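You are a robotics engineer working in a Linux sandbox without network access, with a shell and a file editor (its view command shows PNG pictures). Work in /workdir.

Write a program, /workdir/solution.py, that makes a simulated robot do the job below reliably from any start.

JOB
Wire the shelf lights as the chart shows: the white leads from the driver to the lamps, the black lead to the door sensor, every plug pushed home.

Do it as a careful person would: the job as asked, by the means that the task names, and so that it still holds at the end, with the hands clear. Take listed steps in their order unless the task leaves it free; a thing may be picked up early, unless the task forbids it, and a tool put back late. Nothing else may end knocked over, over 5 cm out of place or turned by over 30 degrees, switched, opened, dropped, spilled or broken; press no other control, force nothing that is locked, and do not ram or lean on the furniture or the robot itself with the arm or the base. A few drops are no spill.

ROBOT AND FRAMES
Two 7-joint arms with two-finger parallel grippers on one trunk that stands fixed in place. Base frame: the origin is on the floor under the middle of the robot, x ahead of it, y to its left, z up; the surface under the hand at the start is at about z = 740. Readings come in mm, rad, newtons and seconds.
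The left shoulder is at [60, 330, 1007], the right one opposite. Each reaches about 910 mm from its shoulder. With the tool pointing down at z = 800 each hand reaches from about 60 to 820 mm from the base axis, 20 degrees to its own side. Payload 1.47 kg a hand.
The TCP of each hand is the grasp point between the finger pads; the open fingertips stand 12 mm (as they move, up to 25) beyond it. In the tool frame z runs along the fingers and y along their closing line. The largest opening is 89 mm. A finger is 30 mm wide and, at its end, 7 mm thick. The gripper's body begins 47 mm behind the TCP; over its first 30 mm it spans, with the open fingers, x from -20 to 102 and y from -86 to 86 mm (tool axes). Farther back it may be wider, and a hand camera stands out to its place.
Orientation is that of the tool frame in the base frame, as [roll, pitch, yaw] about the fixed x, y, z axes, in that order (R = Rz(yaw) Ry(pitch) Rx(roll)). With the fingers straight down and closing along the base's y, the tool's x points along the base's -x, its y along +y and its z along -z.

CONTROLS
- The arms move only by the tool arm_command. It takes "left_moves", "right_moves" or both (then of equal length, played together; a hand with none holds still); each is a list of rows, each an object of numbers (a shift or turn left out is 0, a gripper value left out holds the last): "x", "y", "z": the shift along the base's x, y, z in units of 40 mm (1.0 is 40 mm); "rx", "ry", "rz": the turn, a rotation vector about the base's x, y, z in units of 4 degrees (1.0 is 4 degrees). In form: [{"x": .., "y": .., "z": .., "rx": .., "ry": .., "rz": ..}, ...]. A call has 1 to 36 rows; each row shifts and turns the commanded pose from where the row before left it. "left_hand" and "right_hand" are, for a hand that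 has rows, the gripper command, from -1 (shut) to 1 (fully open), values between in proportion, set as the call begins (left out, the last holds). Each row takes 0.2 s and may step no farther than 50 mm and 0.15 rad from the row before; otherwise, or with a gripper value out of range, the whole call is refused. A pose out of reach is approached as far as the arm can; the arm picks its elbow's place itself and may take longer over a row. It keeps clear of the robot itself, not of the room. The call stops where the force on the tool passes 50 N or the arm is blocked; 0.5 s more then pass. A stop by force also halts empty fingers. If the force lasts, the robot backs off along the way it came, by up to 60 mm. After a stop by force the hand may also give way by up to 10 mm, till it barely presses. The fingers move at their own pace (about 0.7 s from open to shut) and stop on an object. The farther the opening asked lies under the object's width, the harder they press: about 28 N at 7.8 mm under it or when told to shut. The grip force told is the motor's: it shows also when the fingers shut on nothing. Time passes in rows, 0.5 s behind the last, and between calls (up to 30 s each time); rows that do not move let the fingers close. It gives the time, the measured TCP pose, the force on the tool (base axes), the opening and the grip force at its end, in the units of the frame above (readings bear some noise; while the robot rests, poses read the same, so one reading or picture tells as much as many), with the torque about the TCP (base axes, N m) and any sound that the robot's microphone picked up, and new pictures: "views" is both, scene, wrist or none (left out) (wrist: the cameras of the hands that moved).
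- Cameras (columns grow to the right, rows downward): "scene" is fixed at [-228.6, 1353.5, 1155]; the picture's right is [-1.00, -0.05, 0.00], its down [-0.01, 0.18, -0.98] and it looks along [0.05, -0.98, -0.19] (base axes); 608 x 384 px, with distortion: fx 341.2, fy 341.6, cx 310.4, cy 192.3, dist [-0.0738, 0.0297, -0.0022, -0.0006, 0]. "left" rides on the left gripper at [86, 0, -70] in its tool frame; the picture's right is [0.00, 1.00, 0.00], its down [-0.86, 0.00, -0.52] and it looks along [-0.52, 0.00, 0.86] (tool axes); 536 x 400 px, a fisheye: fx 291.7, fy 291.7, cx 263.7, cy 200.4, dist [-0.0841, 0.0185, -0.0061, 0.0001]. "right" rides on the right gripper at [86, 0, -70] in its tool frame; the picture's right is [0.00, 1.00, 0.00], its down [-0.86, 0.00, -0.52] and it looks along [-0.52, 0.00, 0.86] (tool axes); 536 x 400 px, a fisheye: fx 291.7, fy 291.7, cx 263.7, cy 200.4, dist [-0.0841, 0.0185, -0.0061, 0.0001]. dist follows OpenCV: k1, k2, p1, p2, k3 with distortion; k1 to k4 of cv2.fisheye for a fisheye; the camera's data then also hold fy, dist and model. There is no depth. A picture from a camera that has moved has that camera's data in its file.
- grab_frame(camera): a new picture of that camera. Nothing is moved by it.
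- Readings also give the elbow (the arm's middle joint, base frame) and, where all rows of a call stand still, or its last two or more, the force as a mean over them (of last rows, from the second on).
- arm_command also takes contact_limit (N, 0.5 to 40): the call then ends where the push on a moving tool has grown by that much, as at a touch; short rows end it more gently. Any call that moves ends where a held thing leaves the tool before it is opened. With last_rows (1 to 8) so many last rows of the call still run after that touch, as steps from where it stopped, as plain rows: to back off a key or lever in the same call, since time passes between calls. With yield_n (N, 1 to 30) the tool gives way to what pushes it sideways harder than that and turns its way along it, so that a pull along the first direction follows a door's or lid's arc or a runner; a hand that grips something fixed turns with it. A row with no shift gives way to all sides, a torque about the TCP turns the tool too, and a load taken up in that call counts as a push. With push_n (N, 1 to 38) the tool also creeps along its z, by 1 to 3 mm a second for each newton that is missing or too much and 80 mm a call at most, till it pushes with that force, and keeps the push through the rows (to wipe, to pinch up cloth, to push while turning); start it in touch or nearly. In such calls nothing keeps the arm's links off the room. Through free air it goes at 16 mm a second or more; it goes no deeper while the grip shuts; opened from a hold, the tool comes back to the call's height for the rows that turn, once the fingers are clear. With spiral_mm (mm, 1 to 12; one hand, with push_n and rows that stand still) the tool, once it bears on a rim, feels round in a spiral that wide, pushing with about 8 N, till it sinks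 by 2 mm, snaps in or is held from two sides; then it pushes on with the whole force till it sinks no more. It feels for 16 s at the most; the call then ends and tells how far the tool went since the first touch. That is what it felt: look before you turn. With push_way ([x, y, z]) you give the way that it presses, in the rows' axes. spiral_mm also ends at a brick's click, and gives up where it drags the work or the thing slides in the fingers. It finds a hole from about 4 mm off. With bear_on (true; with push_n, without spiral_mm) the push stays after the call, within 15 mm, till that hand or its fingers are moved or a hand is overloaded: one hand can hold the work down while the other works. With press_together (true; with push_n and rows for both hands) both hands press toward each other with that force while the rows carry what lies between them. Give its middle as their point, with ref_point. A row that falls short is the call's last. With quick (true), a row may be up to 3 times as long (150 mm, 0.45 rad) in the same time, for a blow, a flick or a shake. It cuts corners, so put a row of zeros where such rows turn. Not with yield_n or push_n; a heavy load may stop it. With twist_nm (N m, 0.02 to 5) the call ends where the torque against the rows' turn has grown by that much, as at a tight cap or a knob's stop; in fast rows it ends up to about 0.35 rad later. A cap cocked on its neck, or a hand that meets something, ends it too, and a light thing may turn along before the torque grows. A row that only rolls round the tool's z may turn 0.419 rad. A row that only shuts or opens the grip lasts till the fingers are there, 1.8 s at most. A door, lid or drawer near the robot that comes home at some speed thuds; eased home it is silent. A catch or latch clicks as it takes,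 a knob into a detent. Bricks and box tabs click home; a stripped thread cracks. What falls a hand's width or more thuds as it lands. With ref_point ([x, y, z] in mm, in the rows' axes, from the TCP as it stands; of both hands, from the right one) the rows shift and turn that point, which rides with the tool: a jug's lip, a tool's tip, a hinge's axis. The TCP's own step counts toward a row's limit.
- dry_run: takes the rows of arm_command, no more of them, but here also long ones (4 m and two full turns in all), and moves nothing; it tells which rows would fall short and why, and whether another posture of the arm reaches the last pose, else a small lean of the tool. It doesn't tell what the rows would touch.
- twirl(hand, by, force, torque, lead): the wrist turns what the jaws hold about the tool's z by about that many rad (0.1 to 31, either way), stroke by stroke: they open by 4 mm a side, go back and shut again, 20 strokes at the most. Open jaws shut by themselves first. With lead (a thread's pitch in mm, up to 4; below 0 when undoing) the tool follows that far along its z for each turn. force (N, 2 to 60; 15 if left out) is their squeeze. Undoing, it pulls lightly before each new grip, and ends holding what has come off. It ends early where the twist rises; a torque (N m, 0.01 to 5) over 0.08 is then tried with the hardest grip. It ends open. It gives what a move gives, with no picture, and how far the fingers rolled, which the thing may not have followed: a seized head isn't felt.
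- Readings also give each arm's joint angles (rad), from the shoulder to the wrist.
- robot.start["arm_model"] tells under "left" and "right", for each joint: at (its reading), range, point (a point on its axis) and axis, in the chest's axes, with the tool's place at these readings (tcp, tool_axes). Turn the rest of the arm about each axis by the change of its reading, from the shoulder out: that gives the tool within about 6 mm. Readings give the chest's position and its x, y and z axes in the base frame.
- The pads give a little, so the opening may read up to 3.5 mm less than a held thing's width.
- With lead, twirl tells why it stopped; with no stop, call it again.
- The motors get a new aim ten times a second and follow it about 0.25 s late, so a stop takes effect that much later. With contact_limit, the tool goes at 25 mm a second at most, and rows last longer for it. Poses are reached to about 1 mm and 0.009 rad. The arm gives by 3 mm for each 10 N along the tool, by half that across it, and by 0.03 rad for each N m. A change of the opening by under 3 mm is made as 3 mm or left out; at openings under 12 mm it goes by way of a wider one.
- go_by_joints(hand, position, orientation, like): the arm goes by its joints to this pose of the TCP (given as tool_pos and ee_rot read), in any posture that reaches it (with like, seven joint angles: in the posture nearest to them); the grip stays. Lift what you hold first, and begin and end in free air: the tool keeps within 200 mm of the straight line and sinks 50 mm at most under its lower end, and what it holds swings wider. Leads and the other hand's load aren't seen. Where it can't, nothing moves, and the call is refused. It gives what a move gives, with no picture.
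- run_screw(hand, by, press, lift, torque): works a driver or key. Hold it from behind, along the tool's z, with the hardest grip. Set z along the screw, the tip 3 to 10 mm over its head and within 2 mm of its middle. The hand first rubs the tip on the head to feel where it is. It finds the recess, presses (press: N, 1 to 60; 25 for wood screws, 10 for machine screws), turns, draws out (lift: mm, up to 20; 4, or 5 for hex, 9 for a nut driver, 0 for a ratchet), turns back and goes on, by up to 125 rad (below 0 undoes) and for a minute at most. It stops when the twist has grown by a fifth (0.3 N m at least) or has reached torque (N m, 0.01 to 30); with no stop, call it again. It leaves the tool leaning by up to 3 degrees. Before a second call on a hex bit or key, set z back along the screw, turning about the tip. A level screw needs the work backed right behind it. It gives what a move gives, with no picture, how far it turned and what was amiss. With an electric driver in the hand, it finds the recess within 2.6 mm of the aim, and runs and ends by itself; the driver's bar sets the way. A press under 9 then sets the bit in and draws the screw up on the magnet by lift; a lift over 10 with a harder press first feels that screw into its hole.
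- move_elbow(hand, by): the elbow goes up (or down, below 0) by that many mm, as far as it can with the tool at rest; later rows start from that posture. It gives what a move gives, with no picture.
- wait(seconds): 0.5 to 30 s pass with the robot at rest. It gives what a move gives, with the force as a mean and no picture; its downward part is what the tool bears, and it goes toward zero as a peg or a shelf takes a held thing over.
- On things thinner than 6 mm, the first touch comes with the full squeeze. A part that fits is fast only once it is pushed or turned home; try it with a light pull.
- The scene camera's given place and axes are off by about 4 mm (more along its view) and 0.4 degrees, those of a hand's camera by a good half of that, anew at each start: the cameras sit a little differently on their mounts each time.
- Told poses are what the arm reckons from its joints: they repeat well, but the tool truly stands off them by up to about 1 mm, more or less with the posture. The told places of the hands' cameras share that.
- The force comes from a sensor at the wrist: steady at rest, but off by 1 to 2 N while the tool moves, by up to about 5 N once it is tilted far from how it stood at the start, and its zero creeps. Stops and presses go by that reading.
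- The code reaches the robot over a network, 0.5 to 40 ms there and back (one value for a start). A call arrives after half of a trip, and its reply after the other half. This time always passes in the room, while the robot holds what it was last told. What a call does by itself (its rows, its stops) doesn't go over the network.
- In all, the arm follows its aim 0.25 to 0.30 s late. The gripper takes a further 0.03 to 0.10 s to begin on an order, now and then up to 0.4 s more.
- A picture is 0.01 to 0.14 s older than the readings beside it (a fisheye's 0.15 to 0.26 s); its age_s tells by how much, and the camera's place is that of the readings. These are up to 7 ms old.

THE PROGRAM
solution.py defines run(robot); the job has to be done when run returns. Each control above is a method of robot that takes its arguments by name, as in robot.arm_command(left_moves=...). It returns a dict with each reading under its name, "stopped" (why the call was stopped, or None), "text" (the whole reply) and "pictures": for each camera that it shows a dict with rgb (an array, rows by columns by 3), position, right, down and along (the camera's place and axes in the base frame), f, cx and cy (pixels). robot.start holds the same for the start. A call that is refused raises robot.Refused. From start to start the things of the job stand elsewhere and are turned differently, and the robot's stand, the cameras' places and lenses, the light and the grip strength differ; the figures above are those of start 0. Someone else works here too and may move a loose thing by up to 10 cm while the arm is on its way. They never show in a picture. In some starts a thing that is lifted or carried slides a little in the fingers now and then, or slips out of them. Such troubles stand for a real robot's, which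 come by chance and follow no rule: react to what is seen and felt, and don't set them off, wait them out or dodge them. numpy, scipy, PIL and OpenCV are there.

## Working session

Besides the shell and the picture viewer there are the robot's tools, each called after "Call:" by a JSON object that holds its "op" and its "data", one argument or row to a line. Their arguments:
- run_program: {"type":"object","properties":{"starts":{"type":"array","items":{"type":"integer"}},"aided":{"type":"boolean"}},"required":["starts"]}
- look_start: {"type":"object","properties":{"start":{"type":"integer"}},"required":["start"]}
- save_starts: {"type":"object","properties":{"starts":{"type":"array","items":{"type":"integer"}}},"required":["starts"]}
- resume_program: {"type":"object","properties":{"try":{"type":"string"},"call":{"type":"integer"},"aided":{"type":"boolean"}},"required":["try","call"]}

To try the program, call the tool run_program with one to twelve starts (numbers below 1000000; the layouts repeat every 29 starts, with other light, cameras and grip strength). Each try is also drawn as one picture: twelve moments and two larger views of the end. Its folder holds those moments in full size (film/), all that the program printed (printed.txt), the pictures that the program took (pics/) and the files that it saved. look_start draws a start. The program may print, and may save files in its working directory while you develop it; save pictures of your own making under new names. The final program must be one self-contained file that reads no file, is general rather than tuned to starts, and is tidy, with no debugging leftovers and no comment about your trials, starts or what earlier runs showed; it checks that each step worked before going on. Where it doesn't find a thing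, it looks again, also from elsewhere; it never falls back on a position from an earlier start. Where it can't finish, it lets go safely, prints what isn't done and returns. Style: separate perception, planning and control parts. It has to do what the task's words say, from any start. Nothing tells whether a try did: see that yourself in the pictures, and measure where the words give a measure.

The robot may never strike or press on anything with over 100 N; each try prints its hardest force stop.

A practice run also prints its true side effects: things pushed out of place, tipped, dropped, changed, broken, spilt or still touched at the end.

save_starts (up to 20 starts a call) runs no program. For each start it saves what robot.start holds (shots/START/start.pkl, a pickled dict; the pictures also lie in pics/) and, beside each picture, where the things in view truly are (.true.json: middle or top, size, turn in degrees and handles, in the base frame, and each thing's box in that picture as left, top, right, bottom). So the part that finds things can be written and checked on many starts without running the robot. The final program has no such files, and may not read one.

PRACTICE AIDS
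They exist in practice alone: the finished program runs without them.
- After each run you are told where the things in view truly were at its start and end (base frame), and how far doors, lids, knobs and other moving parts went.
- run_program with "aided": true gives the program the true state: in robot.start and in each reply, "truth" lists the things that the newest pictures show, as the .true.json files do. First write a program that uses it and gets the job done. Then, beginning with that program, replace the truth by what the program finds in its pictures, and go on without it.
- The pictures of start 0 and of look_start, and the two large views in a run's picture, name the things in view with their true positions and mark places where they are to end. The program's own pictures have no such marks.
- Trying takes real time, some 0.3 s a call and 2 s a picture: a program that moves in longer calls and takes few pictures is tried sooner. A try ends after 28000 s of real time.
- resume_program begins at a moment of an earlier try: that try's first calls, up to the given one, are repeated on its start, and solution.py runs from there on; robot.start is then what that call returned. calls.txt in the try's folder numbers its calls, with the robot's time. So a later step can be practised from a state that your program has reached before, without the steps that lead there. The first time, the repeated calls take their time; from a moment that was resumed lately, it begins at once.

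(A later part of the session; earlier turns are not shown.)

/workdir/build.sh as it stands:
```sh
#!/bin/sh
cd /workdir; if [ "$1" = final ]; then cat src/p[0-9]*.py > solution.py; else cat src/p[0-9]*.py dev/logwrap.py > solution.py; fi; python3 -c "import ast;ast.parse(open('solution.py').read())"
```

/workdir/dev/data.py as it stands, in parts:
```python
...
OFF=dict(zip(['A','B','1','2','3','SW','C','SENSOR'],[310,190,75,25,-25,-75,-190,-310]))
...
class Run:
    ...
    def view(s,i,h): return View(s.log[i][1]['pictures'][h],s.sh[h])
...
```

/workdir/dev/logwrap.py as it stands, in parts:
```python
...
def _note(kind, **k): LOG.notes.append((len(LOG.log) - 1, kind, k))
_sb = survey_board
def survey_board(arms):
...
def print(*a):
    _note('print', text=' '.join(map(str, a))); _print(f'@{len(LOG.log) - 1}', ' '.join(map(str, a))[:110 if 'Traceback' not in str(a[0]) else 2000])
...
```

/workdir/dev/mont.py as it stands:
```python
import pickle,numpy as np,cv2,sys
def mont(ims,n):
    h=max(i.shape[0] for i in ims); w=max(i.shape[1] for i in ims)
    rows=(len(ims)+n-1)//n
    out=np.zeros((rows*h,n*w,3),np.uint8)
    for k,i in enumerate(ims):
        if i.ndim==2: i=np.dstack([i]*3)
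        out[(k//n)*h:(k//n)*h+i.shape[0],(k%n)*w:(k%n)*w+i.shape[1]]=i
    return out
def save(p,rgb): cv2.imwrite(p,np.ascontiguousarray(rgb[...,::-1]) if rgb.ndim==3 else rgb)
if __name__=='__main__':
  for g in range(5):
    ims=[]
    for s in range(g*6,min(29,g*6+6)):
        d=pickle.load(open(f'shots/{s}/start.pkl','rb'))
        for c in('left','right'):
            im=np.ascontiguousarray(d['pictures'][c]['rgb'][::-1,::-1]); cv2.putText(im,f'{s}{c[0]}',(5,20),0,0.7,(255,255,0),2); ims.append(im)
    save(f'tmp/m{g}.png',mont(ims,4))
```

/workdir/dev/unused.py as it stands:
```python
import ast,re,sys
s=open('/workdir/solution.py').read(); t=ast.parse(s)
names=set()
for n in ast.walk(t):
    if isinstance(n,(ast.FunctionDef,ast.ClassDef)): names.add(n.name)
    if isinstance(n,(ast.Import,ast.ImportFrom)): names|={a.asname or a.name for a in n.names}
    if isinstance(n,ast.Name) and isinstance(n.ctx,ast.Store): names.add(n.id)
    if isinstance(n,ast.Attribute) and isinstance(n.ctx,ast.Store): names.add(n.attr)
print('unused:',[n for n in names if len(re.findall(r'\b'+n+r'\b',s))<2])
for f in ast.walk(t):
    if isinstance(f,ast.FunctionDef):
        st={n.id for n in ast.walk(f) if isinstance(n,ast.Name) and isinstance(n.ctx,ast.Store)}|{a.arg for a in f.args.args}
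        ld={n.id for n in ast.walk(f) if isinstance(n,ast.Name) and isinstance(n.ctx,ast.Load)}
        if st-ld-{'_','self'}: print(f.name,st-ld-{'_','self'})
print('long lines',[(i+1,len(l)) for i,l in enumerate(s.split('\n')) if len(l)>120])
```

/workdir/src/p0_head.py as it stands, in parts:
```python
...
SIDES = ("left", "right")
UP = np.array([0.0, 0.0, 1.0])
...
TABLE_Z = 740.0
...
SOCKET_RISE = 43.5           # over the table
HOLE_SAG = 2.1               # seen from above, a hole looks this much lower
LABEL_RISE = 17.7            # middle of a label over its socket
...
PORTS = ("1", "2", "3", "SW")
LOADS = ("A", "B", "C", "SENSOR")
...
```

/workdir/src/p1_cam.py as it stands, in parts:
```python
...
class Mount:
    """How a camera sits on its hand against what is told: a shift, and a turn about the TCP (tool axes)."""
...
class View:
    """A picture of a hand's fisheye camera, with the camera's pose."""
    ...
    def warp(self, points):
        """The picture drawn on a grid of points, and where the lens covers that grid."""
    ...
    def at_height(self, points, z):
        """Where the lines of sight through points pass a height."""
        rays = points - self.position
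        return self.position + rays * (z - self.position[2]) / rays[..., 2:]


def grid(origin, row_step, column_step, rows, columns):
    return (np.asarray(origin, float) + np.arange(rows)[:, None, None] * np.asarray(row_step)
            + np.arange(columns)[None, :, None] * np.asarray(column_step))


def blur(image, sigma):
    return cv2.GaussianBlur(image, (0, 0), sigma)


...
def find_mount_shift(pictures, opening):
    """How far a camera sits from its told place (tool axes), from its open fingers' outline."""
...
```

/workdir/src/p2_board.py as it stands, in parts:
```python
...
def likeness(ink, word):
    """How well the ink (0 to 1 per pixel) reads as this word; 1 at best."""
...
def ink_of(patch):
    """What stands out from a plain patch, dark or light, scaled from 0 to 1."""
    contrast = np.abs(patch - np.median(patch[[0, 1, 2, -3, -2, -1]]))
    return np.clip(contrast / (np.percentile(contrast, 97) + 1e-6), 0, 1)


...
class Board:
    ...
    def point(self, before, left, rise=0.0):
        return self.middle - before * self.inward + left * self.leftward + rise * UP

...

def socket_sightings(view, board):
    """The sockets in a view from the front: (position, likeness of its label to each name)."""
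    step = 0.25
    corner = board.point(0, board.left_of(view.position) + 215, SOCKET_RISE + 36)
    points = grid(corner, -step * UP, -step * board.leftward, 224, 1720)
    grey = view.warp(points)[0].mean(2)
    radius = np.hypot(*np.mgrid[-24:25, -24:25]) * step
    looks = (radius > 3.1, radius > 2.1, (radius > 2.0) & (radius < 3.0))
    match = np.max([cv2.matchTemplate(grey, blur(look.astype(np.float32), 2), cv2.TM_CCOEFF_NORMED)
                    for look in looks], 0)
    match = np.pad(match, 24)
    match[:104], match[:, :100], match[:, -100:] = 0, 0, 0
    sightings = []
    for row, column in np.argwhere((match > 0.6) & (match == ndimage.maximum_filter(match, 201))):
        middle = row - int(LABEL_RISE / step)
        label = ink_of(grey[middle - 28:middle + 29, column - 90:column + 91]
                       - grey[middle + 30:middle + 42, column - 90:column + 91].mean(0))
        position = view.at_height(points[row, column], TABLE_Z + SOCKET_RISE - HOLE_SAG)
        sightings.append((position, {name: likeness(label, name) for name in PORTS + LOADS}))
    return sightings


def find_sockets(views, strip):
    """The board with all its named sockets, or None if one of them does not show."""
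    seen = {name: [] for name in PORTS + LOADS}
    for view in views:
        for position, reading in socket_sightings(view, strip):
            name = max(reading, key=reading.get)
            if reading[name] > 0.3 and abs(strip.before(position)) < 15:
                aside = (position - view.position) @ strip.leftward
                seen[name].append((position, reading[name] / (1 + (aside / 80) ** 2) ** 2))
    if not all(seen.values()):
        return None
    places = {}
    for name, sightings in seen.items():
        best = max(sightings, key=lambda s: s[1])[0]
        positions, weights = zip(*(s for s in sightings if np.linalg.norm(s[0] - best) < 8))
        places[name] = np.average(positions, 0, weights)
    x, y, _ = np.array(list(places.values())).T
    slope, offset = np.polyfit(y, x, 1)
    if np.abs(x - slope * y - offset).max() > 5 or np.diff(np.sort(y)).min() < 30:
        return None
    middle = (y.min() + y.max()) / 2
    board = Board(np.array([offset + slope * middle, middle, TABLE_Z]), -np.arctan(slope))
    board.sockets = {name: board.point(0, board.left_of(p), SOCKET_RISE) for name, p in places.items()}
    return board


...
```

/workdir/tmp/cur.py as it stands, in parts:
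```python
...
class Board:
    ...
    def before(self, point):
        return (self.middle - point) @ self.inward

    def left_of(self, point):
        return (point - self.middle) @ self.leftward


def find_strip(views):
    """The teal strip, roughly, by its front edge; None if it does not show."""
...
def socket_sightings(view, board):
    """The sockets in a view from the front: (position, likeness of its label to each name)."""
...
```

Call:
{"op": "run_program", "data": {
  "starts": [505,669]
}}

```text
start 505: the program ran to its end; ended at 45 s after 523 calls; force stops 0; side effects: none; picture: runs/034_start505/film.png
truly, at the start (base frame, mm): white lead middle [309.0, -174.0, 743.0]; white lead plug middle [442.0, -158.0, 746.0], turned -110.0 degrees; white lead plug middle [402.0, -271.0, 746.0], turned -110.0 degrees; white lead middle [267.0, 14.0, 744.0]; white lead plug middle [375.0, 89.0, 746.0], turned -82.0 degrees; white lead plug middle [398.0, -33.0, 746.0], turned -87.0 degrees; white lead middle [324.0, 6.0, 743.0]; white lead plug middle [452.0, 36.0, 746.0], turned -102.0 degrees; white lead plug middle [429.0, -82.0, 746.0], turned -103.0 degrees; black lead middle [278.0, -470.0, 743.0]; black lead plug middle [407.0, -424.0, 746.0], turned -96.0 degrees; black lead plug middle [394.0, -543.0, 746.0], turned -96.0 degrees
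truly, at the end (base frame, mm): white lead middle [309.0, -174.0, 743.0]; white lead plug middle [442.0, -158.0, 746.0], turned -110.0 degrees; white lead plug middle [402.0, -271.0, 746.0], turned -110.0 degrees; white lead middle [267.0, 14.0, 744.0]; white lead plug middle [398.0, -33.0, 746.0], turned -87.0 degrees; white lead middle [324.0, 6.0, 743.0]; white lead plug middle [452.0, 36.0, 746.0], turned -102.0 degrees; white lead plug middle [429.0, -82.0, 746.0], turned -103.0 degrees; black lead middle [278.0, -470.0, 743.0]; black lead plug middle [407.0, -424.0, 746.0], turned -96.0 degrees; black lead plug middle [394.0, -543.0, 746.0], turned -96.0 degrees; wiring chart middle [761.0, -144.0, 873.0], turned -87.0 degrees
@11 Stopped: not all sockets were found. Not done or not checked: 1, 2, 3, SW, A, B, C, SENSOR.

start 669: the program ran to its end; ended at 285 s after 129 calls; force stops 0; side effects: none; picture: runs/034_start669/film.png
truly, at the start (base frame, mm): white lead middle [298.0, -277.0, 743.0]; white lead plug middle [390.0, -180.0, 746.0], turned -70.0 degrees; white lead plug middle [432.0, -293.0, 746.0], turned -69.0 degrees; white lead middle [263.0, 253.0, 743.0]; white lead plug middle [398.0, 253.0, 746.0], turned -116.0 degrees; white lead plug middle [345.0, 145.0, 746.0], turned -116.0 degrees; white lead middle [303.0, -72.0, 743.0]; white lead plug middle [382.0, 37.0, 746.0], turned -62.0 degrees; white lead plug middle [438.0, -69.0, 746.0], turned -62.0 degrees; black lead middle [248.0, -391.0, 744.0]; black lead plug middle [353.0, -297.0, 746.0], turned -73.0 degrees; black lead plug middle [380.0, -421.0, 746.0], turned -76.0 degrees; wiring chart middle [721.0, -161.0, 873.0], turned -90.0 degrees
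truly, at the end (base frame, mm): white lead middle [383.0, -159.0, 760.0]; white lead plug middle [486.0, -25.0, 783.0], turned -90.0 degrees; white lead plug middle [486.0, -290.0, 783.0], turned -90.0 degrees; white lead middle [386.0, 68.0, 764.0]; white lead plug middle [486.0, 210.0, 783.0], turned -90.0 degrees; white lead plug middle [486.0, -75.0, 783.0], turned -90.0 degrees; white lead middle [375.0, -20.0, 758.0]; white lead plug middle [486.0, 90.0, 783.0], turned -90.0 degrees; white lead plug middle [486.0, -125.0, 783.0], turned -90.0 degrees; black lead middle [377.0, -291.0, 759.0]; black lead plug middle [488.0, -175.0, 783.0], turned -90.0 degrees; black lead plug middle [488.0, -410.0, 783.0], turned -90.0 degrees; wiring chart middle [721.0, -161.0, 873.0], turned -90.0 degrees
@129 All leads are wired as the chart shows, and every plug is home.
```

```bash
cd /workdir; cp dev/final_020.py solution.py; export OMP_NUM_THREADS=1; python3 dev/steps.py $(ls -d runs/*_start505 | tail -1) runs/*_start669 | cut -c1-150
```

```text
== runs/034_start505
[(11, 'print', {'text': 'Stopped: not all sockets were found. Not done or not checked: 1, 2, 3, SW, A, B, C, SENSOR.'})]
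== runs/034_start669
@9 d0.6 r [71,-194]21° >C c0.2 n3/1.1 z766 w12.9 | t29.1 p26.6(1s,1°) p19.0(2s,2°) *snap 
@24 d0.6 r [66,29]28° >3 c0.3 n3/1.1 z766 w12.9 | t30.3 p28.7(1s,0°) p21.2(2s,1°) *snap 
@39 d0.6 l [107,357]-26° >A c0.4 n2/1.0 z766 w12.9 | t28.4 p26.0(1s,0°) p18.2(2s,1°) *snap 
@54 d0.6 r [114,-80]17° >1 c0.6 n3/1.1 z765 w12.9 | t29.9 p27.5(1s,0°) p19.6(2s,1°) *snap 
@69 d0.6 l [122,136]27° >B c0.4 n2/1.0 z766 w12.9 | t30.8 p27.9(1s,0°) p20.3(2s,1°) *snap 
@84 d0.6 r [159,244]-16° >2 c0.9 n2/1.1 z766 w12.9 | t29.8 p27.5(1s,0°) p19.6(2s,1°) *snap 
@99 d0.6 r [128,-133]25° >SW c1.3 n5/1.0 z769 w12.9 | t33.9 p29.1(1s,0°) p20.3(2s,2°) *snap 
@114 d0.6 r [121,-315]-44° >SENSOR c0.4 n3/1.0 z766 w12.9 | t31.8 p27.3(1s,0°) p19.6(2s,1°) *snap 
@129 d0.4 !All leads are wired as the chart shows, and every plug is home. 
```

```bash
cd /workdir && cat > dev/t41.py <<'E'
exec(open('/workdir/dev/data.py').read())
log=pickle.load(open('runs/034_start505/log.pkl','rb'))
strip=find_strip([View(log[0][1]['pictures'][h],Mount()) for h in SIDES]); print(strip.middle,strip.heading)
P=[r['pictures']['right'] for t,r in log[1:] if 'right' in r['pictures']]
sh=find_mount_shift(P,88.7); print('shift',sh, 'left',find_mount_shift([r['pictures']['left'] for t,r in log[1:] if 'left' in r['pictures']],88.7))
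ims=[]
for p in P[1:5]:
    v=View(p,Mount(sh)); S=socket_sightings(v,strip)
    print([(max(r,key=r.get),round(max(r.values()),2),int(strip.left_of(q)),int(strip.before(q))) for q,r in S])
    ims.append(p['rgb'])
save('tmp/v.png',mont(ims,2))
E
export OMP_NUM_THREADS=1; python3 dev/t41.py
```

```text
[ 507.13031927 -156.          740.        ] 0.006512264749090629
shift [ 1.9  1.7 -0.4] left [ 3.2 -0.3  1.8]
[('2', 0.65, 30, 6), ('3', 0.74, -19, 6), ('1', 0.68, 80, 6), ('SW', 0.66, -70, 6), ('C', 0.68, -186, 6)]
[('SENSOR', -0.03, -423, 3), ('SW', 0.46, -73, 4), ('C', 0.62, -183, 7)]
[('SENSOR', -0.24, -161, -3), ('B', 0.28, 197, 5), ('1', 0.82, 81, 6), ('2', 0.69, 30, 6), ('3', 0.75, -19, 6), ('SW', 0.65, -70, 6)]
[('SW', -0.29, -346, -14), ('SENSOR', -0.15, -384, 2), ('SW', 0.7, -67, 6), ('C', 0.76, -184, 6), ('2', 0.29, -41, 10)]
```

View /workdir/tmp/v.png

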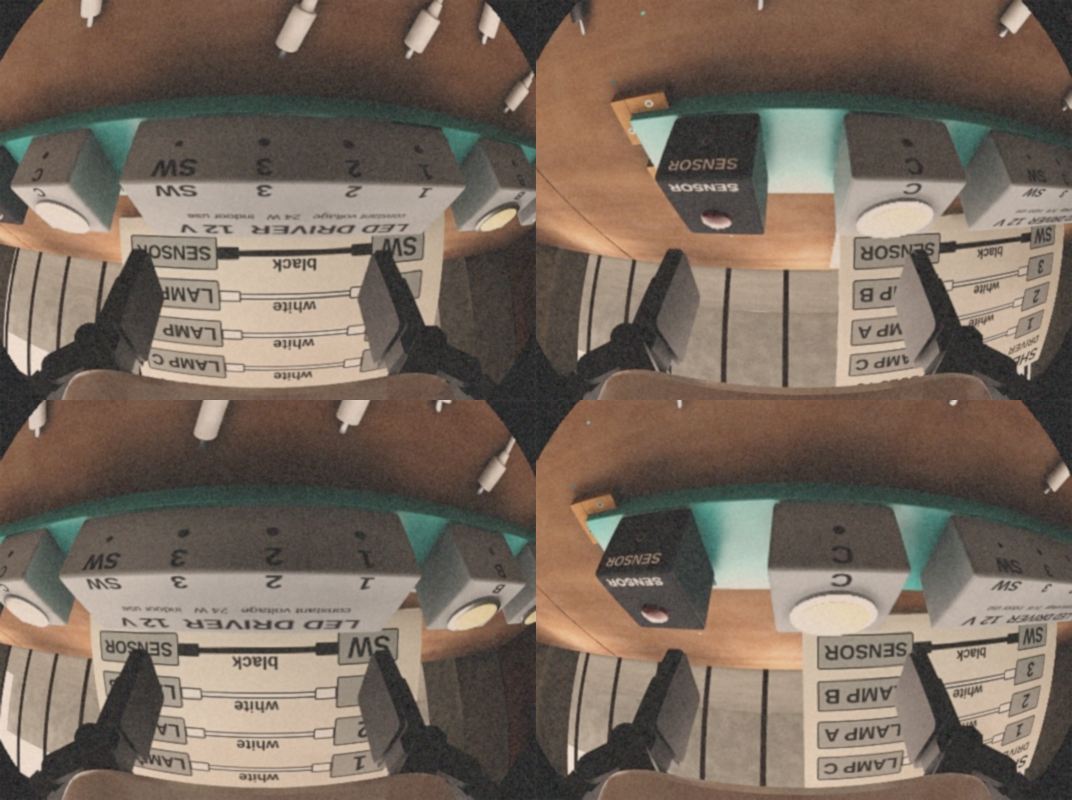

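```bash
cd /workdir && python3 - <<'E'
s=open('src/p2_board.py').read()
a=s.index('def socket_sightings('); b=s.index('def find_sockets(')
s=s[:a]+'''def hole_places(face, step):
    """(row, column) of what looks like sockets in a picture of the units' faces."""
    radius = np.hypot(*np.mgrid[-24:25, -24:25]) * step
    looks = (radius > 3.1, radius > 2.1, (radius > 2.0) & (radius < 3.0))
    match = np.max([cv2.matchTemplate(face, blur(look.astype(np.float32), 2), cv2.TM_CCOEFF_NORMED)
                    for look in looks], 0)
    match = np.pad(match, 24)
    match[:104], match[:, :100], match[:, -100:] = 0, 0, 0
    return np.argwhere((match > 0.6) & (match == ndimage.maximum_filter(match, 201)))


def places_under_words(face, step):
    """(row, column) under light words on a dark unit, on which a socket may not show."""
    face = blur(face, 1.5)
    strokes = face > 1.18 * cv2.morphologyEx(face, cv2.MORPH_OPEN, np.ones((13, 13)))
    words, _ = ndimage.label(ndimage.binary_opening(ndimage.binary_closing(strokes, np.ones((3, 21))), np.ones((9, 9))))
    return [((rows.start + rows.stop) // 2 + int(LABEL_RISE / step), (columns.start + columns.stop) // 2)
            for rows, columns in ndimage.find_objects(words) if (columns.stop - columns.start) * step > 25]


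def socket_sightings(view, board):
    """The sockets in a view from the front: (position, likeness of its label to each name, weight)."""
    step = 0.25
    corner = board.point(0, board.left_of(view.position) + 215, SOCKET_RISE + 36)
    points = grid(corner, -step * UP, -step * board.leftward, 224, 1720)
    face = view.warp(points)[0].mean(2)
    sightings = []
    for places, weight in ((hole_places(face, step), 1.0), (places_under_words(face, step), 0.02)):
        for row, column in places:
            if 104 <= row < 224 and 100 <= column < 1620:
                middle, columns = row - int(LABEL_RISE / step), np.s_[column - 90:column + 91]
                label = ink_of(face[middle - 28:middle + 29, columns] - face[middle + 30:middle + 42, columns].mean(0))
                position = view.at_height(points[row, column], TABLE_Z + SOCKET_RISE - HOLE_SAG)
                sightings.append((position, {name: likeness(label, name) for name in PORTS + LOADS}, weight))
    return sightings


'''+s[b:]
s=s.replace("for position, reading in socket_sightings(view, strip):","for position, reading, weight in socket_sightings(view, strip):").replace("(position, reading[name] / (1 +","(position, weight * reading[name] / (1 +")
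open('src/p2_board.py','w').write(s)
E
cat > dev/t42.py <<'E'
exec(open('/workdir/dev/data.py').read())
for path in sys.argv[1:]:
    log=pickle.load(open(path+'/log.pkl','rb'))
    L=[r for t,r in log if 'survey_board' in t and r['pictures']]
    if len(L)<3: continue
    strip=next(filter(None,(find_strip([View(r['pictures'][h],Mount()) for h in SIDES]) for t,r in log[:3] if len(r['pictures'])>1)))
    M={h:Mount(find_mount_shift([r['pictures'][h] for r in L],88.7)) for h in SIDES}
    V=[View(r['pictures'][h],M[h]) for r in L[1:] for h in SIDES]
    b=find_sockets(V,strip)
    if b is None: print(path[5:],'NONE'); continue
    yc=round(b.middle[1]/50)*50; o=[]
    for v in V:
        for q,r,w in socket_sightings(v,strip):
            n=max(r,key=r.get)
            if r[n]>.3 and abs(strip.before(q))<15 and (w<1 or n=='SENSOR'): o.append(f"{'W' if w<1 else 'h'}{'' if n=='SENSOR' else n}({q[0]-round(b.middle[0]/50)*50:.1f},{q[1]-yc-OFF[n]:.1f})")
    print(path[5:].replace('start',''),*o,end=' | ')
E
export OMP_NUM_THREADS=1; ls -d runs/034* runs/027* runs/016* runs/014* | xargs -P2 -n7 python3 dev/t42.py
```

```text
014_58 h(0.4,-2.2) W(1.3,-2.0) | 014_60 h(-1.9,1.5) W(-2.2,2.1) | 014_61 h(1.8,-1.5) W(2.1,-1.1) | 014_63 h(0.7,-0.7) W(1.0,-0.6) | 014_64 h(1.6,-0.5) W(2.2,-0.5) | 014_72 h(1.2,0.8) W(1.5,0.9) | 014_73 h(-0.8,1.7) W(-0.5,1.6) | 014_74 h(1.9,-0.3) W(2.7,-0.2) | 014_75 h(-2.0,0.6) W(-2.0,0.9) | 014_76 h(-1.1,-1.0) W(-0.6,-0.8) | 014_78 h(0.7,0.6) W(1.3,0.4) | 014_82 h(0.1,-0.7) W(0.7,-0.7) | 016_1008 h(0.4,-0.7) W(1.2,-0.9) | 016_12345 h(0.3,-0.4) W(1.4,-0.6) | 016_2350 h(2.1,-0.1) W(2.9,-0.0) | 016_4711 h(-0.0,-0.3) W(0.6,-0.4) | 016_83 h(2.3,0.4) W(2.3,0.4) | 016_84 h(0.1,-0.2) W(0.4,-0.3) | 016_86 h(0.8,0.9) W(0.8,1.4) | 016_9004 h(1.2,-0.1) W(1.5,-0.0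) | 027_501 h(1.5,-1.0) W(1.5,-0.8) | 027_start505 NONE
027_535 h(2.1,-1.1) W(2.6,-1.1) | 027_553 h(0.5,-1.2) W(0.8,-1.1) | 027_572 h(1.6,-1.0) W(2.4,-1.2) | 027_586 h(1.7,-2.4) W(2.0,-2.3) | 034_505 W(2.7,-0.5) W(3.1,-2.6) W(2.8,-0.6) | 034_669 h(-0.6,0.4) W(-0.0,0.3) | 
```

```bash
cd /workdir && python3 - <<'E'
s=open('src/p2_board.py').read()
s=s.replace("    match[:104], match[:, :100], match[:, -100:] = 0, 0, 0\n","    match[:104] = 0             # up there are the labels\n")
open('src/p2_board.py','w').write(s)
E
./build.sh
```

```text
(no output)
```

Call:
{"op": "run_program", "data": {
  "starts": [505]
}}

```text
start 505: the program ran to its end; ended at 402 s after 2186 calls; force stops 0; side effects: none; picture: runs/035_start505/film.png
truly, at the start (base frame, mm): white lead middle [309.0, -174.0, 743.0]; white lead plug middle [442.0, -158.0, 746.0], turned -110.0 degrees; white lead plug middle [402.0, -271.0, 746.0], turned -110.0 degrees; white lead middle [267.0, 14.0, 744.0]; white lead plug middle [375.0, 89.0, 746.0], turned -82.0 degrees; white lead plug middle [398.0, -33.0, 746.0], turned -87.0 degrees; white lead middle [324.0, 6.0, 743.0]; white lead plug middle [452.0, 36.0, 746.0], turned -102.0 degrees; white lead plug middle [429.0, -82.0, 746.0], turned -103.0 degrees; black lead middle [278.0, -470.0, 743.0]; black lead plug middle [407.0, -424.0, 746.0], turned -96.0 degrees; black lead plug middle [394.0, -543.0, 746.0], turned -96.0 degrees
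truly, at the end (base frame, mm): white lead middle [383.0, -208.0, 759.0]; white lead plug middle [486.0, -75.0, 782.0], turned -90.0 degrees; white lead plug middle [486.0, -340.0, 783.0], turned -90.0 degrees; white lead middle [387.0, 18.0, 763.0]; white lead plug middle [486.0, 160.0, 782.0], turned -90.0 degrees; white lead plug middle [486.0, -125.0, 783.0], turned -90.0 degrees; white lead middle [375.0, -70.0, 760.0]; white lead plug middle [486.0, 40.0, 783.0], turned -90.0 degrees; white lead plug middle [486.0, -175.0, 783.0], turned -90.0 degrees; black lead middle [378.0, -342.0, 760.0]; black lead plug middle [488.0, -225.0, 783.0], turned -90.0 degrees; black lead plug middle [488.0, -460.0, 783.0], turned -90.0 degrees
@138 All leads are wired as the chart shows, and every plug is home.
```

```bash
cd /workdir; cp dev/final_020.py solution.py; export OMP_NUM_THREADS=1; python3 dev/steps.py $(ls -d runs/*_start505 | tail -1) | cut -c1-150
```

```text
== runs/035_start505
@8 d0.7 r [74,69]-13° >[47,-77] c0.5 n3/1.0 z766 w12.8 
@18 d0.7 r [101,-120]-19° >C c0.4 n4/1.0 z766 w12.8 | t29.0 p27.6(1s,1°) p19.8(2s,1°) *snap 
@33 d0.7 r [58,-5]-8° >1 c0.3 n3/1.0 z766 w12.8 | t31.5 p30.1(1s,0°) p21.6(2s,1°) *snap 
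@48 d0.7 r [105,115]8° >2 c0.4 n2/1.0 z766 w12.8 | t28.9 p27.2(1s,1°) p19.5(2s,2°) *snap 
@63 d0.8 r [56,-70]-33° >3 c0.2 n2/1.0 z766 w12.8 | t28.2 p26.2(1s,0°) p19.6(2s,1°) *snap 
@78 d0.8 l [126,236]38° >A c0.5 n1/0.9 z766 w12.8 | t32.4 p29.6(1s,1°) p21.7(2s,1°) *snap 
@93 d0.7 l [47,183]21° >B c0.2 n3/1.0 z766 w12.8 | t31.2 p28.9(1s,1°) p21.6(2s,2°) *snap 
@108 d0.7 r [99,-273]-7° >SW c1.4 n3/0.9 z765 w12.8 | t33.2 p28.2(1s,0°) p20.3(2s,1°) *snap 
@123 d0.7 r [109,-383]-62° >SENSOR c0.4 n3/0.8 z766 w12.8 | t32.7 p29.0(1s,0°) p18.8(2s,1°) *snap 
@138 d0.6 !All leads are wired as the chart shows, and every plug is home. 
```

```bash
cd /workdir && ./build.sh final && python3 dev/unused.py && cp solution.py dev/final_036.py && wc -l solution.py && grep -n -i -E "start [0-9]|trial|debug|todo|earlier run|pickle|open\(|imread|truth" solution.py; sed -n '/^def loose_plugs/,/^def find_plug_near/p;/^def possible_plugs/,/^# ====/p;/    def push_in/,/    def plug_in/p' solution.py; python3 -c "print([s%29 for s in (1102,1017,1105,1106,1108,1109,1111,1114,1116,1117,1118,1119)])"
```

```text
unused: []
long lines []
1409 solution.py
def loose_plugs(space, colour):
    """What looks like plugs lying on the table or on cords: (plug, likeness), the likeliest first."""
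    headings, levels = np.radians(np.arange(-180, 180, 10)), (1, 4, 7)
    looks = [cv2.resize(space.looks[colour][level], None, fx=0.5, fy=0.5, interpolation=cv2.INTER_AREA)
             for level in levels]
    scores = []
    for heading in headings:
        points, weights = pattern_on(Plug.about(space.origin, heading))
        rows, columns, _ = np.rint(space.cell(points) / 2).astype(int).T + 24
        kernel = np.zeros((49, 49), np.float32)
        np.add.at(kernel, (rows, columns), weights)
        scores.append([cv2.filter2D(look, -1, kernel, borderType=cv2.BORDER_CONSTANT) for look in looks])
    score, turn = np.max(scores, 0) * space.bench[::2, ::2], np.argmax(scores, 0)
    score[:, :int(space.cell(space.board.point(8, 0))[0] / 2)] = 0
    sample, found = functools.partial(space.sample, colour), []
    for k, row, column in np.argwhere((score > 0.33) & (score == ndimage.maximum_filter(score, (1, 5, 5)))):
        grip = space.origin + [2 * row + 0.5, 2 * column + 0.5, levels[k]] @ space.steps
        heading = headings[turn[k, row, column]]
        if k == 0:
            guesses = [(Plug.about(grip, heading), 0.0), (Plug.lying(grip, heading, TIPPED_PITCH), 0.03)]
        else:
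            guesses = [(Plug.about(grip, heading), 0.12)] if space.board.before(grip) > 45 else []
        for guess, rarity in guesses:
            plug, likeness = fit_plug(sample, guess)
            found.append((plug, likeness - rarity))
    distinct = []
    for plug, likeness in sorted(found, key=lambda f: -f[1]):
        covered = [other.back(d) for other, _ in distinct for d in range(0, 45, 11)]
        if all(np.linalg.norm((plug.back(BODY_LENGTH / 2) - place)[:2]) > 10 for place in covered):
            distinct.append((plug, likeness))
    return distinct


def find_plug_near(view, guess, colour):
def possible_plugs(space, colour, count):
    """(plug, likeness) for what may be the plugs of so many leads; hidden ones are sought along the cords."""
    board = space.board
    seated = [(Plug(place, board.heading, name), min(2.0, 5 * socket_filling(space, name, colour)))
              for name, place in board.sockets.items() if colour_for(name) == colour]
    found = sorted((f for f in seated + loose_plugs(space, colour) if f[1] > 0.42), key=lambda f: -f[1])[:2 * count + 2]
    plain = [plug for plug, likeness in found if likeness > 0.6]
    if len(plain) < 2 * count:
        found += [(far, 0.4) for far in (far_plug(space, colour, plug) for plug in plain)
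                  if all(np.linalg.norm((far.grip - plug.grip)[:2]) > 30 for plug in plain)]
    return found


def find_leads(space, colour, count, earlier):
    """The leads of a colour, or None if they can't all be made out."""
    found = possible_plugs(space, colour, count)
    halves = [cord_ways(space, colour, plug) for plug, _ in found]
    leads, costs = {}, {}
    for a, b in itertools.combinations(range(len(found)), 2):
        plugs = [found[a][0], found[b][0]]
        cord, cost = join_halves(halves[a], halves[b])
        doubt = max(cost / 45 * (count > 1), 0.5 / min(found[a][1], found[b][1]))
        leads[a, b] = Lead(colour, plugs, cord, doubt=doubt)
        costs[a, b] = min(cost, 90) + novelty(plugs, earlier) - 150 * (found[a][1] + found[b][1])
    best = min(pairings(list(range(len(found))), count), key=lambda pairs: sum(map(costs.get, pairs)), default=None)
    return best and [leads[pair] for pair in best]


# =============================================================================
    def push_in(self, force):
        """Pushes the plug whose pin stands at a socket's mouth; says whether it snapped home.

        A pin that slides in under a light push is pushed straight on; any other feels for the hole first.
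        """
        start, since = self.position, len(self.arms.sounds)

        def depth():
            return (self.position - start) @ self.board.inward

        def snapped():
            return self.arms.heard("snap", since)

        self.press(8)
        if depth() > 1.3:
            self.press(force)
        if not snapped():
            self.press(force, spiral_mm=5)
            if snapped() or depth() > 4.2:
                self.press(force)
        return snapped()

    def plug_in(self, target, colour):
[0, 2, 3, 4, 6, 7, 9, 12, 14, 15, 16, 17]
```

```bash
cd /workdir && cmp solution.py dev/final_036.py && wc -l solution.py && ls runs | tail -5 && sed -n 1,260p solution.py
```

```text
1409 solution.py
027_start586
028_start505
034_start505
034_start669
035_start505
"""Wire the shelf lights as the chart shows.

Perception   cameras, the mounting strip and its sockets, the chart, the leads.
Planning     which plug goes where next, with which hand, and where fingers fit.
Control      arm moves, picking a plug up, pushing it home, checking it.

Lengths are in mm and positions in the base frame; a heading is an angle about
the vertical (rad), and a plug's heading is the way its pin points.
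"""
import contextlib
import functools
import itertools
from dataclasses import dataclass, field

import cv2
import numpy as np
from scipy import ndimage
from scipy.optimize import minimize
from scipy.spatial.transform import Rotation
from scipy.special import expit

SIDES = ("left", "right")
UP = np.array([0.0, 0.0, 1.0])

# The robot.
TABLE_Z = 740.0
SHOULDER = {"left": np.array([60.0, 330.0]), "right": np.array([60.0, -330.0])}
REACH = 690.0                # level distance from the shoulder, fingers down
FULL_OPENING = 89.0
FINGER_WIDTH = 30.0
FINGER_THICKNESS = 8.2       # with its pad
FINGERTIP_OPEN = 12.0        # beyond the TCP
KNUCKLE_SPAN = 56.0          # to each side, level with the tops of the units
WIDEST_TURN = 2.2            # of a hand, from straight ahead
CAMERA_PLACE = np.array([86.0, 0.0, -70.0])
CAMERA_AXES = np.array([[0.0, 1.0, 0.0], [-0.8563, 0.0, -0.5165], [-0.5165, 0.0, 0.8563]])
DIM_LEVEL = 50.0             # mean pixel level under which a camera's single pictures are too dark
MOST_FRAMES = 64             # that are added up then

# The parts.
PLUG_RADIUS = 6.5
BODY_LENGTH = 26.0
RELIEF_LENGTH = 12.0
PIN_LENGTH = {"white": 10.0, "black": 14.0}
TIPPED_PITCH = 0.28          # of a plug that a kinked cord has tipped back onto its strain relief
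CORD_RADIUS = 2.0
CORD_LENGTH = 412.0
FREE_SPAN = 300.0            # with its plugs farther apart, a lead pulls
DROOP_LENGTH = 80.0          # over which a cord sinks from a socket to the table
SOCKET_RISE = 43.5           # over the table
HOLE_SAG = 2.1               # seen from above, a hole looks this much lower
LABEL_RISE = 17.7            # middle of a label over its socket
WORK_DEPTH = 270.0           # of the table before the sockets
PORTS = ("1", "2", "3", "SW")
LOADS = ("A", "B", "C", "SENSOR")

# How a cord is followed in the pictures.
TRACE_STEPS = 25             # from a plug to the cord's middle
TRACE_WIDTH = 700            # ways kept at each step

# How a plug is taken.
GRIP_BACK = 19.0             # from the body's front to the TCP
GRIP_RISE = 19.2             # from the plug's axis up to the TCP
PICK_OPENING = 22.0
HOVER_RISE = 68.5            # of the TCP over a plug, for a close look
LOOKING_ROOM = 40.0          # nearer to the sockets, the units hide a plug from that look
CARRY_Z = 828.0
TRAVEL_Z = 900.0
SEATING_PUSH = 22.0          # N

# Costs in planning; carrying a plug for 300 mm costs 1.
BLOCKED = 6.0
DETOUR = 1.2
MOST_STEPS = 45


class Trouble(Exception):
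    """A step did not work out."""


class NoHold(Trouble):
    """The fingers could not get hold of a thing."""


def direction(heading, pitch=0.0):
    return np.array([np.cos(heading) * np.cos(pitch), np.sin(heading) * np.cos(pitch), np.sin(pitch)])


def wrap(angle):
    return (angle + np.pi) % (2 * np.pi) - np.pi


def at_z(point, z):
    return np.array([point[0], point[1], z])


def colour_for(socket):
    return "black" if socket in ("SW", "SENSOR") else "white"


# =============================================================================
# Perception: cameras
# =============================================================================

@dataclass
class Mount:
    """How a camera sits on its hand against what is told: a shift, and a turn about the TCP (tool axes)."""
    shift: tuple = (0.0, 0.0, 0.0)
    turn: tuple = (0.0, 0.0, 0.0)


class View:
    """A picture of a hand's fisheye camera, with the camera's pose."""

    def __init__(self, picture, mount):
        self.rgb = picture["rgb"]
        u, _, vt = np.linalg.svd(np.array([picture[k] for k in ("right", "down", "along")]))
        told_axes = (u @ vt).T @ CAMERA_AXES
        self.tcp = picture["position"] - told_axes @ CAMERA_PLACE
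        self.tool_axes = told_axes @ Rotation.from_rotvec(mount.turn).as_matrix()
        self.axes = CAMERA_AXES @ self.tool_axes.T
        self.position = self.tcp + self.tool_axes @ (CAMERA_PLACE + mount.shift)
        self.focal = np.array([picture["f"], picture.get("fy", picture["f"])])
        self.centre = np.array([picture["cx"], picture["cy"]])
        self.lens = np.append(np.asarray(picture["dist"])[3::-1], 1.0)

    def project(self, points):
        q = (np.asarray(points) - self.position) @ self.axes.T
        radius = np.hypot(q[..., 0], q[..., 1]) + 1e-9
        angle = np.arctan2(radius, q[..., 2])
        scale = angle * np.polyval(self.lens, angle ** 2) / radius
        return q[..., :2] * scale[..., None] * self.focal + self.centre

    def sample(self, image, points):
        """Values of a one-channel image where the points show."""
        uv = self.project(points)
        return ndimage.map_coordinates(image, [uv[..., 1], uv[..., 0]], order=1, mode="nearest")

    def warp(self, points):
        """The picture drawn on a grid of points, and where the lens covers that grid."""
        uv = self.project(points).astype(np.float32)
        rows, columns = self.rgb.shape[:2]
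        inside = ((uv > 1).all(-1) & (uv < [columns - 2, rows - 2]).all(-1)
                  & (np.linalg.norm((uv - self.centre) / self.focal, axis=-1) < 0.93))
        drawn = cv2.remap(self.rgb, uv[..., 0], uv[..., 1], cv2.INTER_CUBIC,
                          borderMode=cv2.BORDER_REPLICATE)
        return drawn.astype(np.float32), inside

    def behind_fingers(self, points):
        """Whether the fully open fingers may hide these points."""
        eye = (self.position - self.tcp) @ self.tool_axes
        rays = (points - self.position) @ self.tool_axes
        passing = eye + rays * (FINGER_WIDTH / 2 + 2 - eye[0]) / np.minimum(rays[..., :1], -1e-6)
        return (passing[..., 2] < FINGERTIP_OPEN + 3) & (np.abs(passing[..., 1]) > 27)

    def at_height(self, points, z):
        """Where the lines of sight through points pass a height."""
        rays = points - self.position
        return self.position + rays * (z - self.position[2]) / rays[..., 2:]


def grid(origin, row_step, column_step, rows, columns):
    return (np.asarray(origin, float) + np.arange(rows)[:, None, None] * np.asarray(row_step)
            + np.arange(columns)[None, :, None] * np.asarray(column_step))


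def blur(image, sigma):
    return cv2.GaussianBlur(image, (0, 0), sigma)


def brightened(frames, dim_level):
    """One well-exposed picture out of the frames of a camera whose pictures have this low mean level."""
    def light(level):
        return np.where(level < 10, level / 3295, ((level + 14) / 269) ** 2.4)

    mean = blur(np.mean(frames, 0), 0.7).clip(0.5, None) - 0.5
    return (255 * np.minimum(light(mean) * light(120.0) / light(dim_level), 1) ** (1 / 2.2)).astype(np.uint8)


def find_mount_shift(pictures, opening):
    """How far a camera sits from its told place (tool axes), from its open fingers' outline."""
    grey = blur(np.max([p["rgb"].mean(2) for p in pictures], 0), 0.7)
    view = View(pictures[0], Mount())
    flank = opening / 2 + FINGER_THICKNESS
    outline = [(flank - y, FINGERTIP_OPEN, 0.0, 0.5) for y in np.linspace(1.5, 5, 8)]
    outline += [(flank, FINGERTIP_OPEN - z, 0.4, 0.0) for z in np.linspace(2, 11, 12)]
    edge = np.array([(FINGER_WIDTH / 2, s * y, z) for y, z, _, _ in outline for s in (-1, 1)])
    outward = np.array([(0.0, s * y, z) for _, _, y, z in outline for s in (-1, 1)])
    shift = np.zeros(3)
    for span, step in ((10.0, 0.5), (1.0, 0.1)):
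        steps = np.arange(-span, span + step / 2, step)
        shifts = shift + np.stack(np.meshgrid(steps, steps, steps), -1).reshape(-1, 3)
        inner, outer = (view.sample(grey, view.tcp + (points - shifts[:, None]) @ view.tool_axes.T)
                        for points in (edge - outward, edge + outward))
        shift = shifts[((outer - inner) / np.sqrt(inner + outer + 30)).mean(1).argmax()]
    return shift


# =============================================================================
# Perception: lettering, the strip with its sockets, the chart
# =============================================================================

def letter_shape(ink):
    """Ink cropped to its bounds and brought to one size, and its width over its height."""
    blobs, _ = ndimage.label(ink > 0.5)
    sizes = np.bincount(blobs.ravel())[1:]
    rows, columns = np.nonzero(np.append(False, sizes > min(0.35 * sizes.max(), 0.1 * sizes.sum() + 60))[blobs])
    ink = ink[rows.min():rows.max() + 1, columns.min():columns.max() + 1].astype(np.float32)
    shape = blur(cv2.resize(ink, (32, 24), interpolation=cv2.INTER_AREA), 1.3)
    shape -= shape.mean()
    return shape / (np.linalg.norm(shape) + 1e-9), ink.shape[1] / ink.shape[0]


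def likeness(ink, word):
    """How well the ink (0 to 1 per pixel) reads as this word; 1 at best."""
    if (ink > 0.5).sum() < 10:
        return 0.0
    page = np.zeros((120, 80 * len(word) + 40), np.uint8)
    cv2.putText(page, word, (20, 90), cv2.FONT_HERSHEY_SIMPLEX, 3.0, 1, 13)
    if word == "1":
        cv2.line(page, (35, 90), (70, 90), 1, 13)
    (seen, seen_aspect), (drawn, drawn_aspect) = letter_shape(ink), letter_shape(page)
    return float((seen * drawn).sum() - 0.5 * abs(np.log(seen_aspect / drawn_aspect)))


def ink_of(patch):
    """What stands out from a plain patch, dark or light, scaled from 0 to 1."""
    contrast = np.abs(patch - np.median(patch[[0, 1, 2, -3, -2, -1]]))
    return np.clip(contrast / (np.percentile(contrast, 97) + 1e-6), 0, 1)


@dataclass
class Board:
    """The strip that carries the driver, the lamps and the sensor."""
    middle: np.ndarray          # on the table, under the middle of the sockets' face
    heading: float              # the way the plugs go in
    sockets: dict = field(default_factory=dict)

    @property
    def inward(self):
        return direction(self.heading)

    @property
    def leftward(self):
        return direction(self.heading + np.pi / 2)

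    def point(self, before, left, rise=0.0):
        return self.middle - before * self.inward + left * self.leftward + rise * UP

    def before(self, point):
        return (self.middle - point) @ self.inward

    def left_of(self, point):
        return (point - self.middle) @ self.leftward


def find_strip(views):
    """The teal strip, roughly, by its front edge; None if it does not show."""
    points = grid((300, -800, TABLE_Z), (2, 0, 0), (0, 2, 0), 230, 800)
    teal = np.zeros(points.shape[:2], bool)
```

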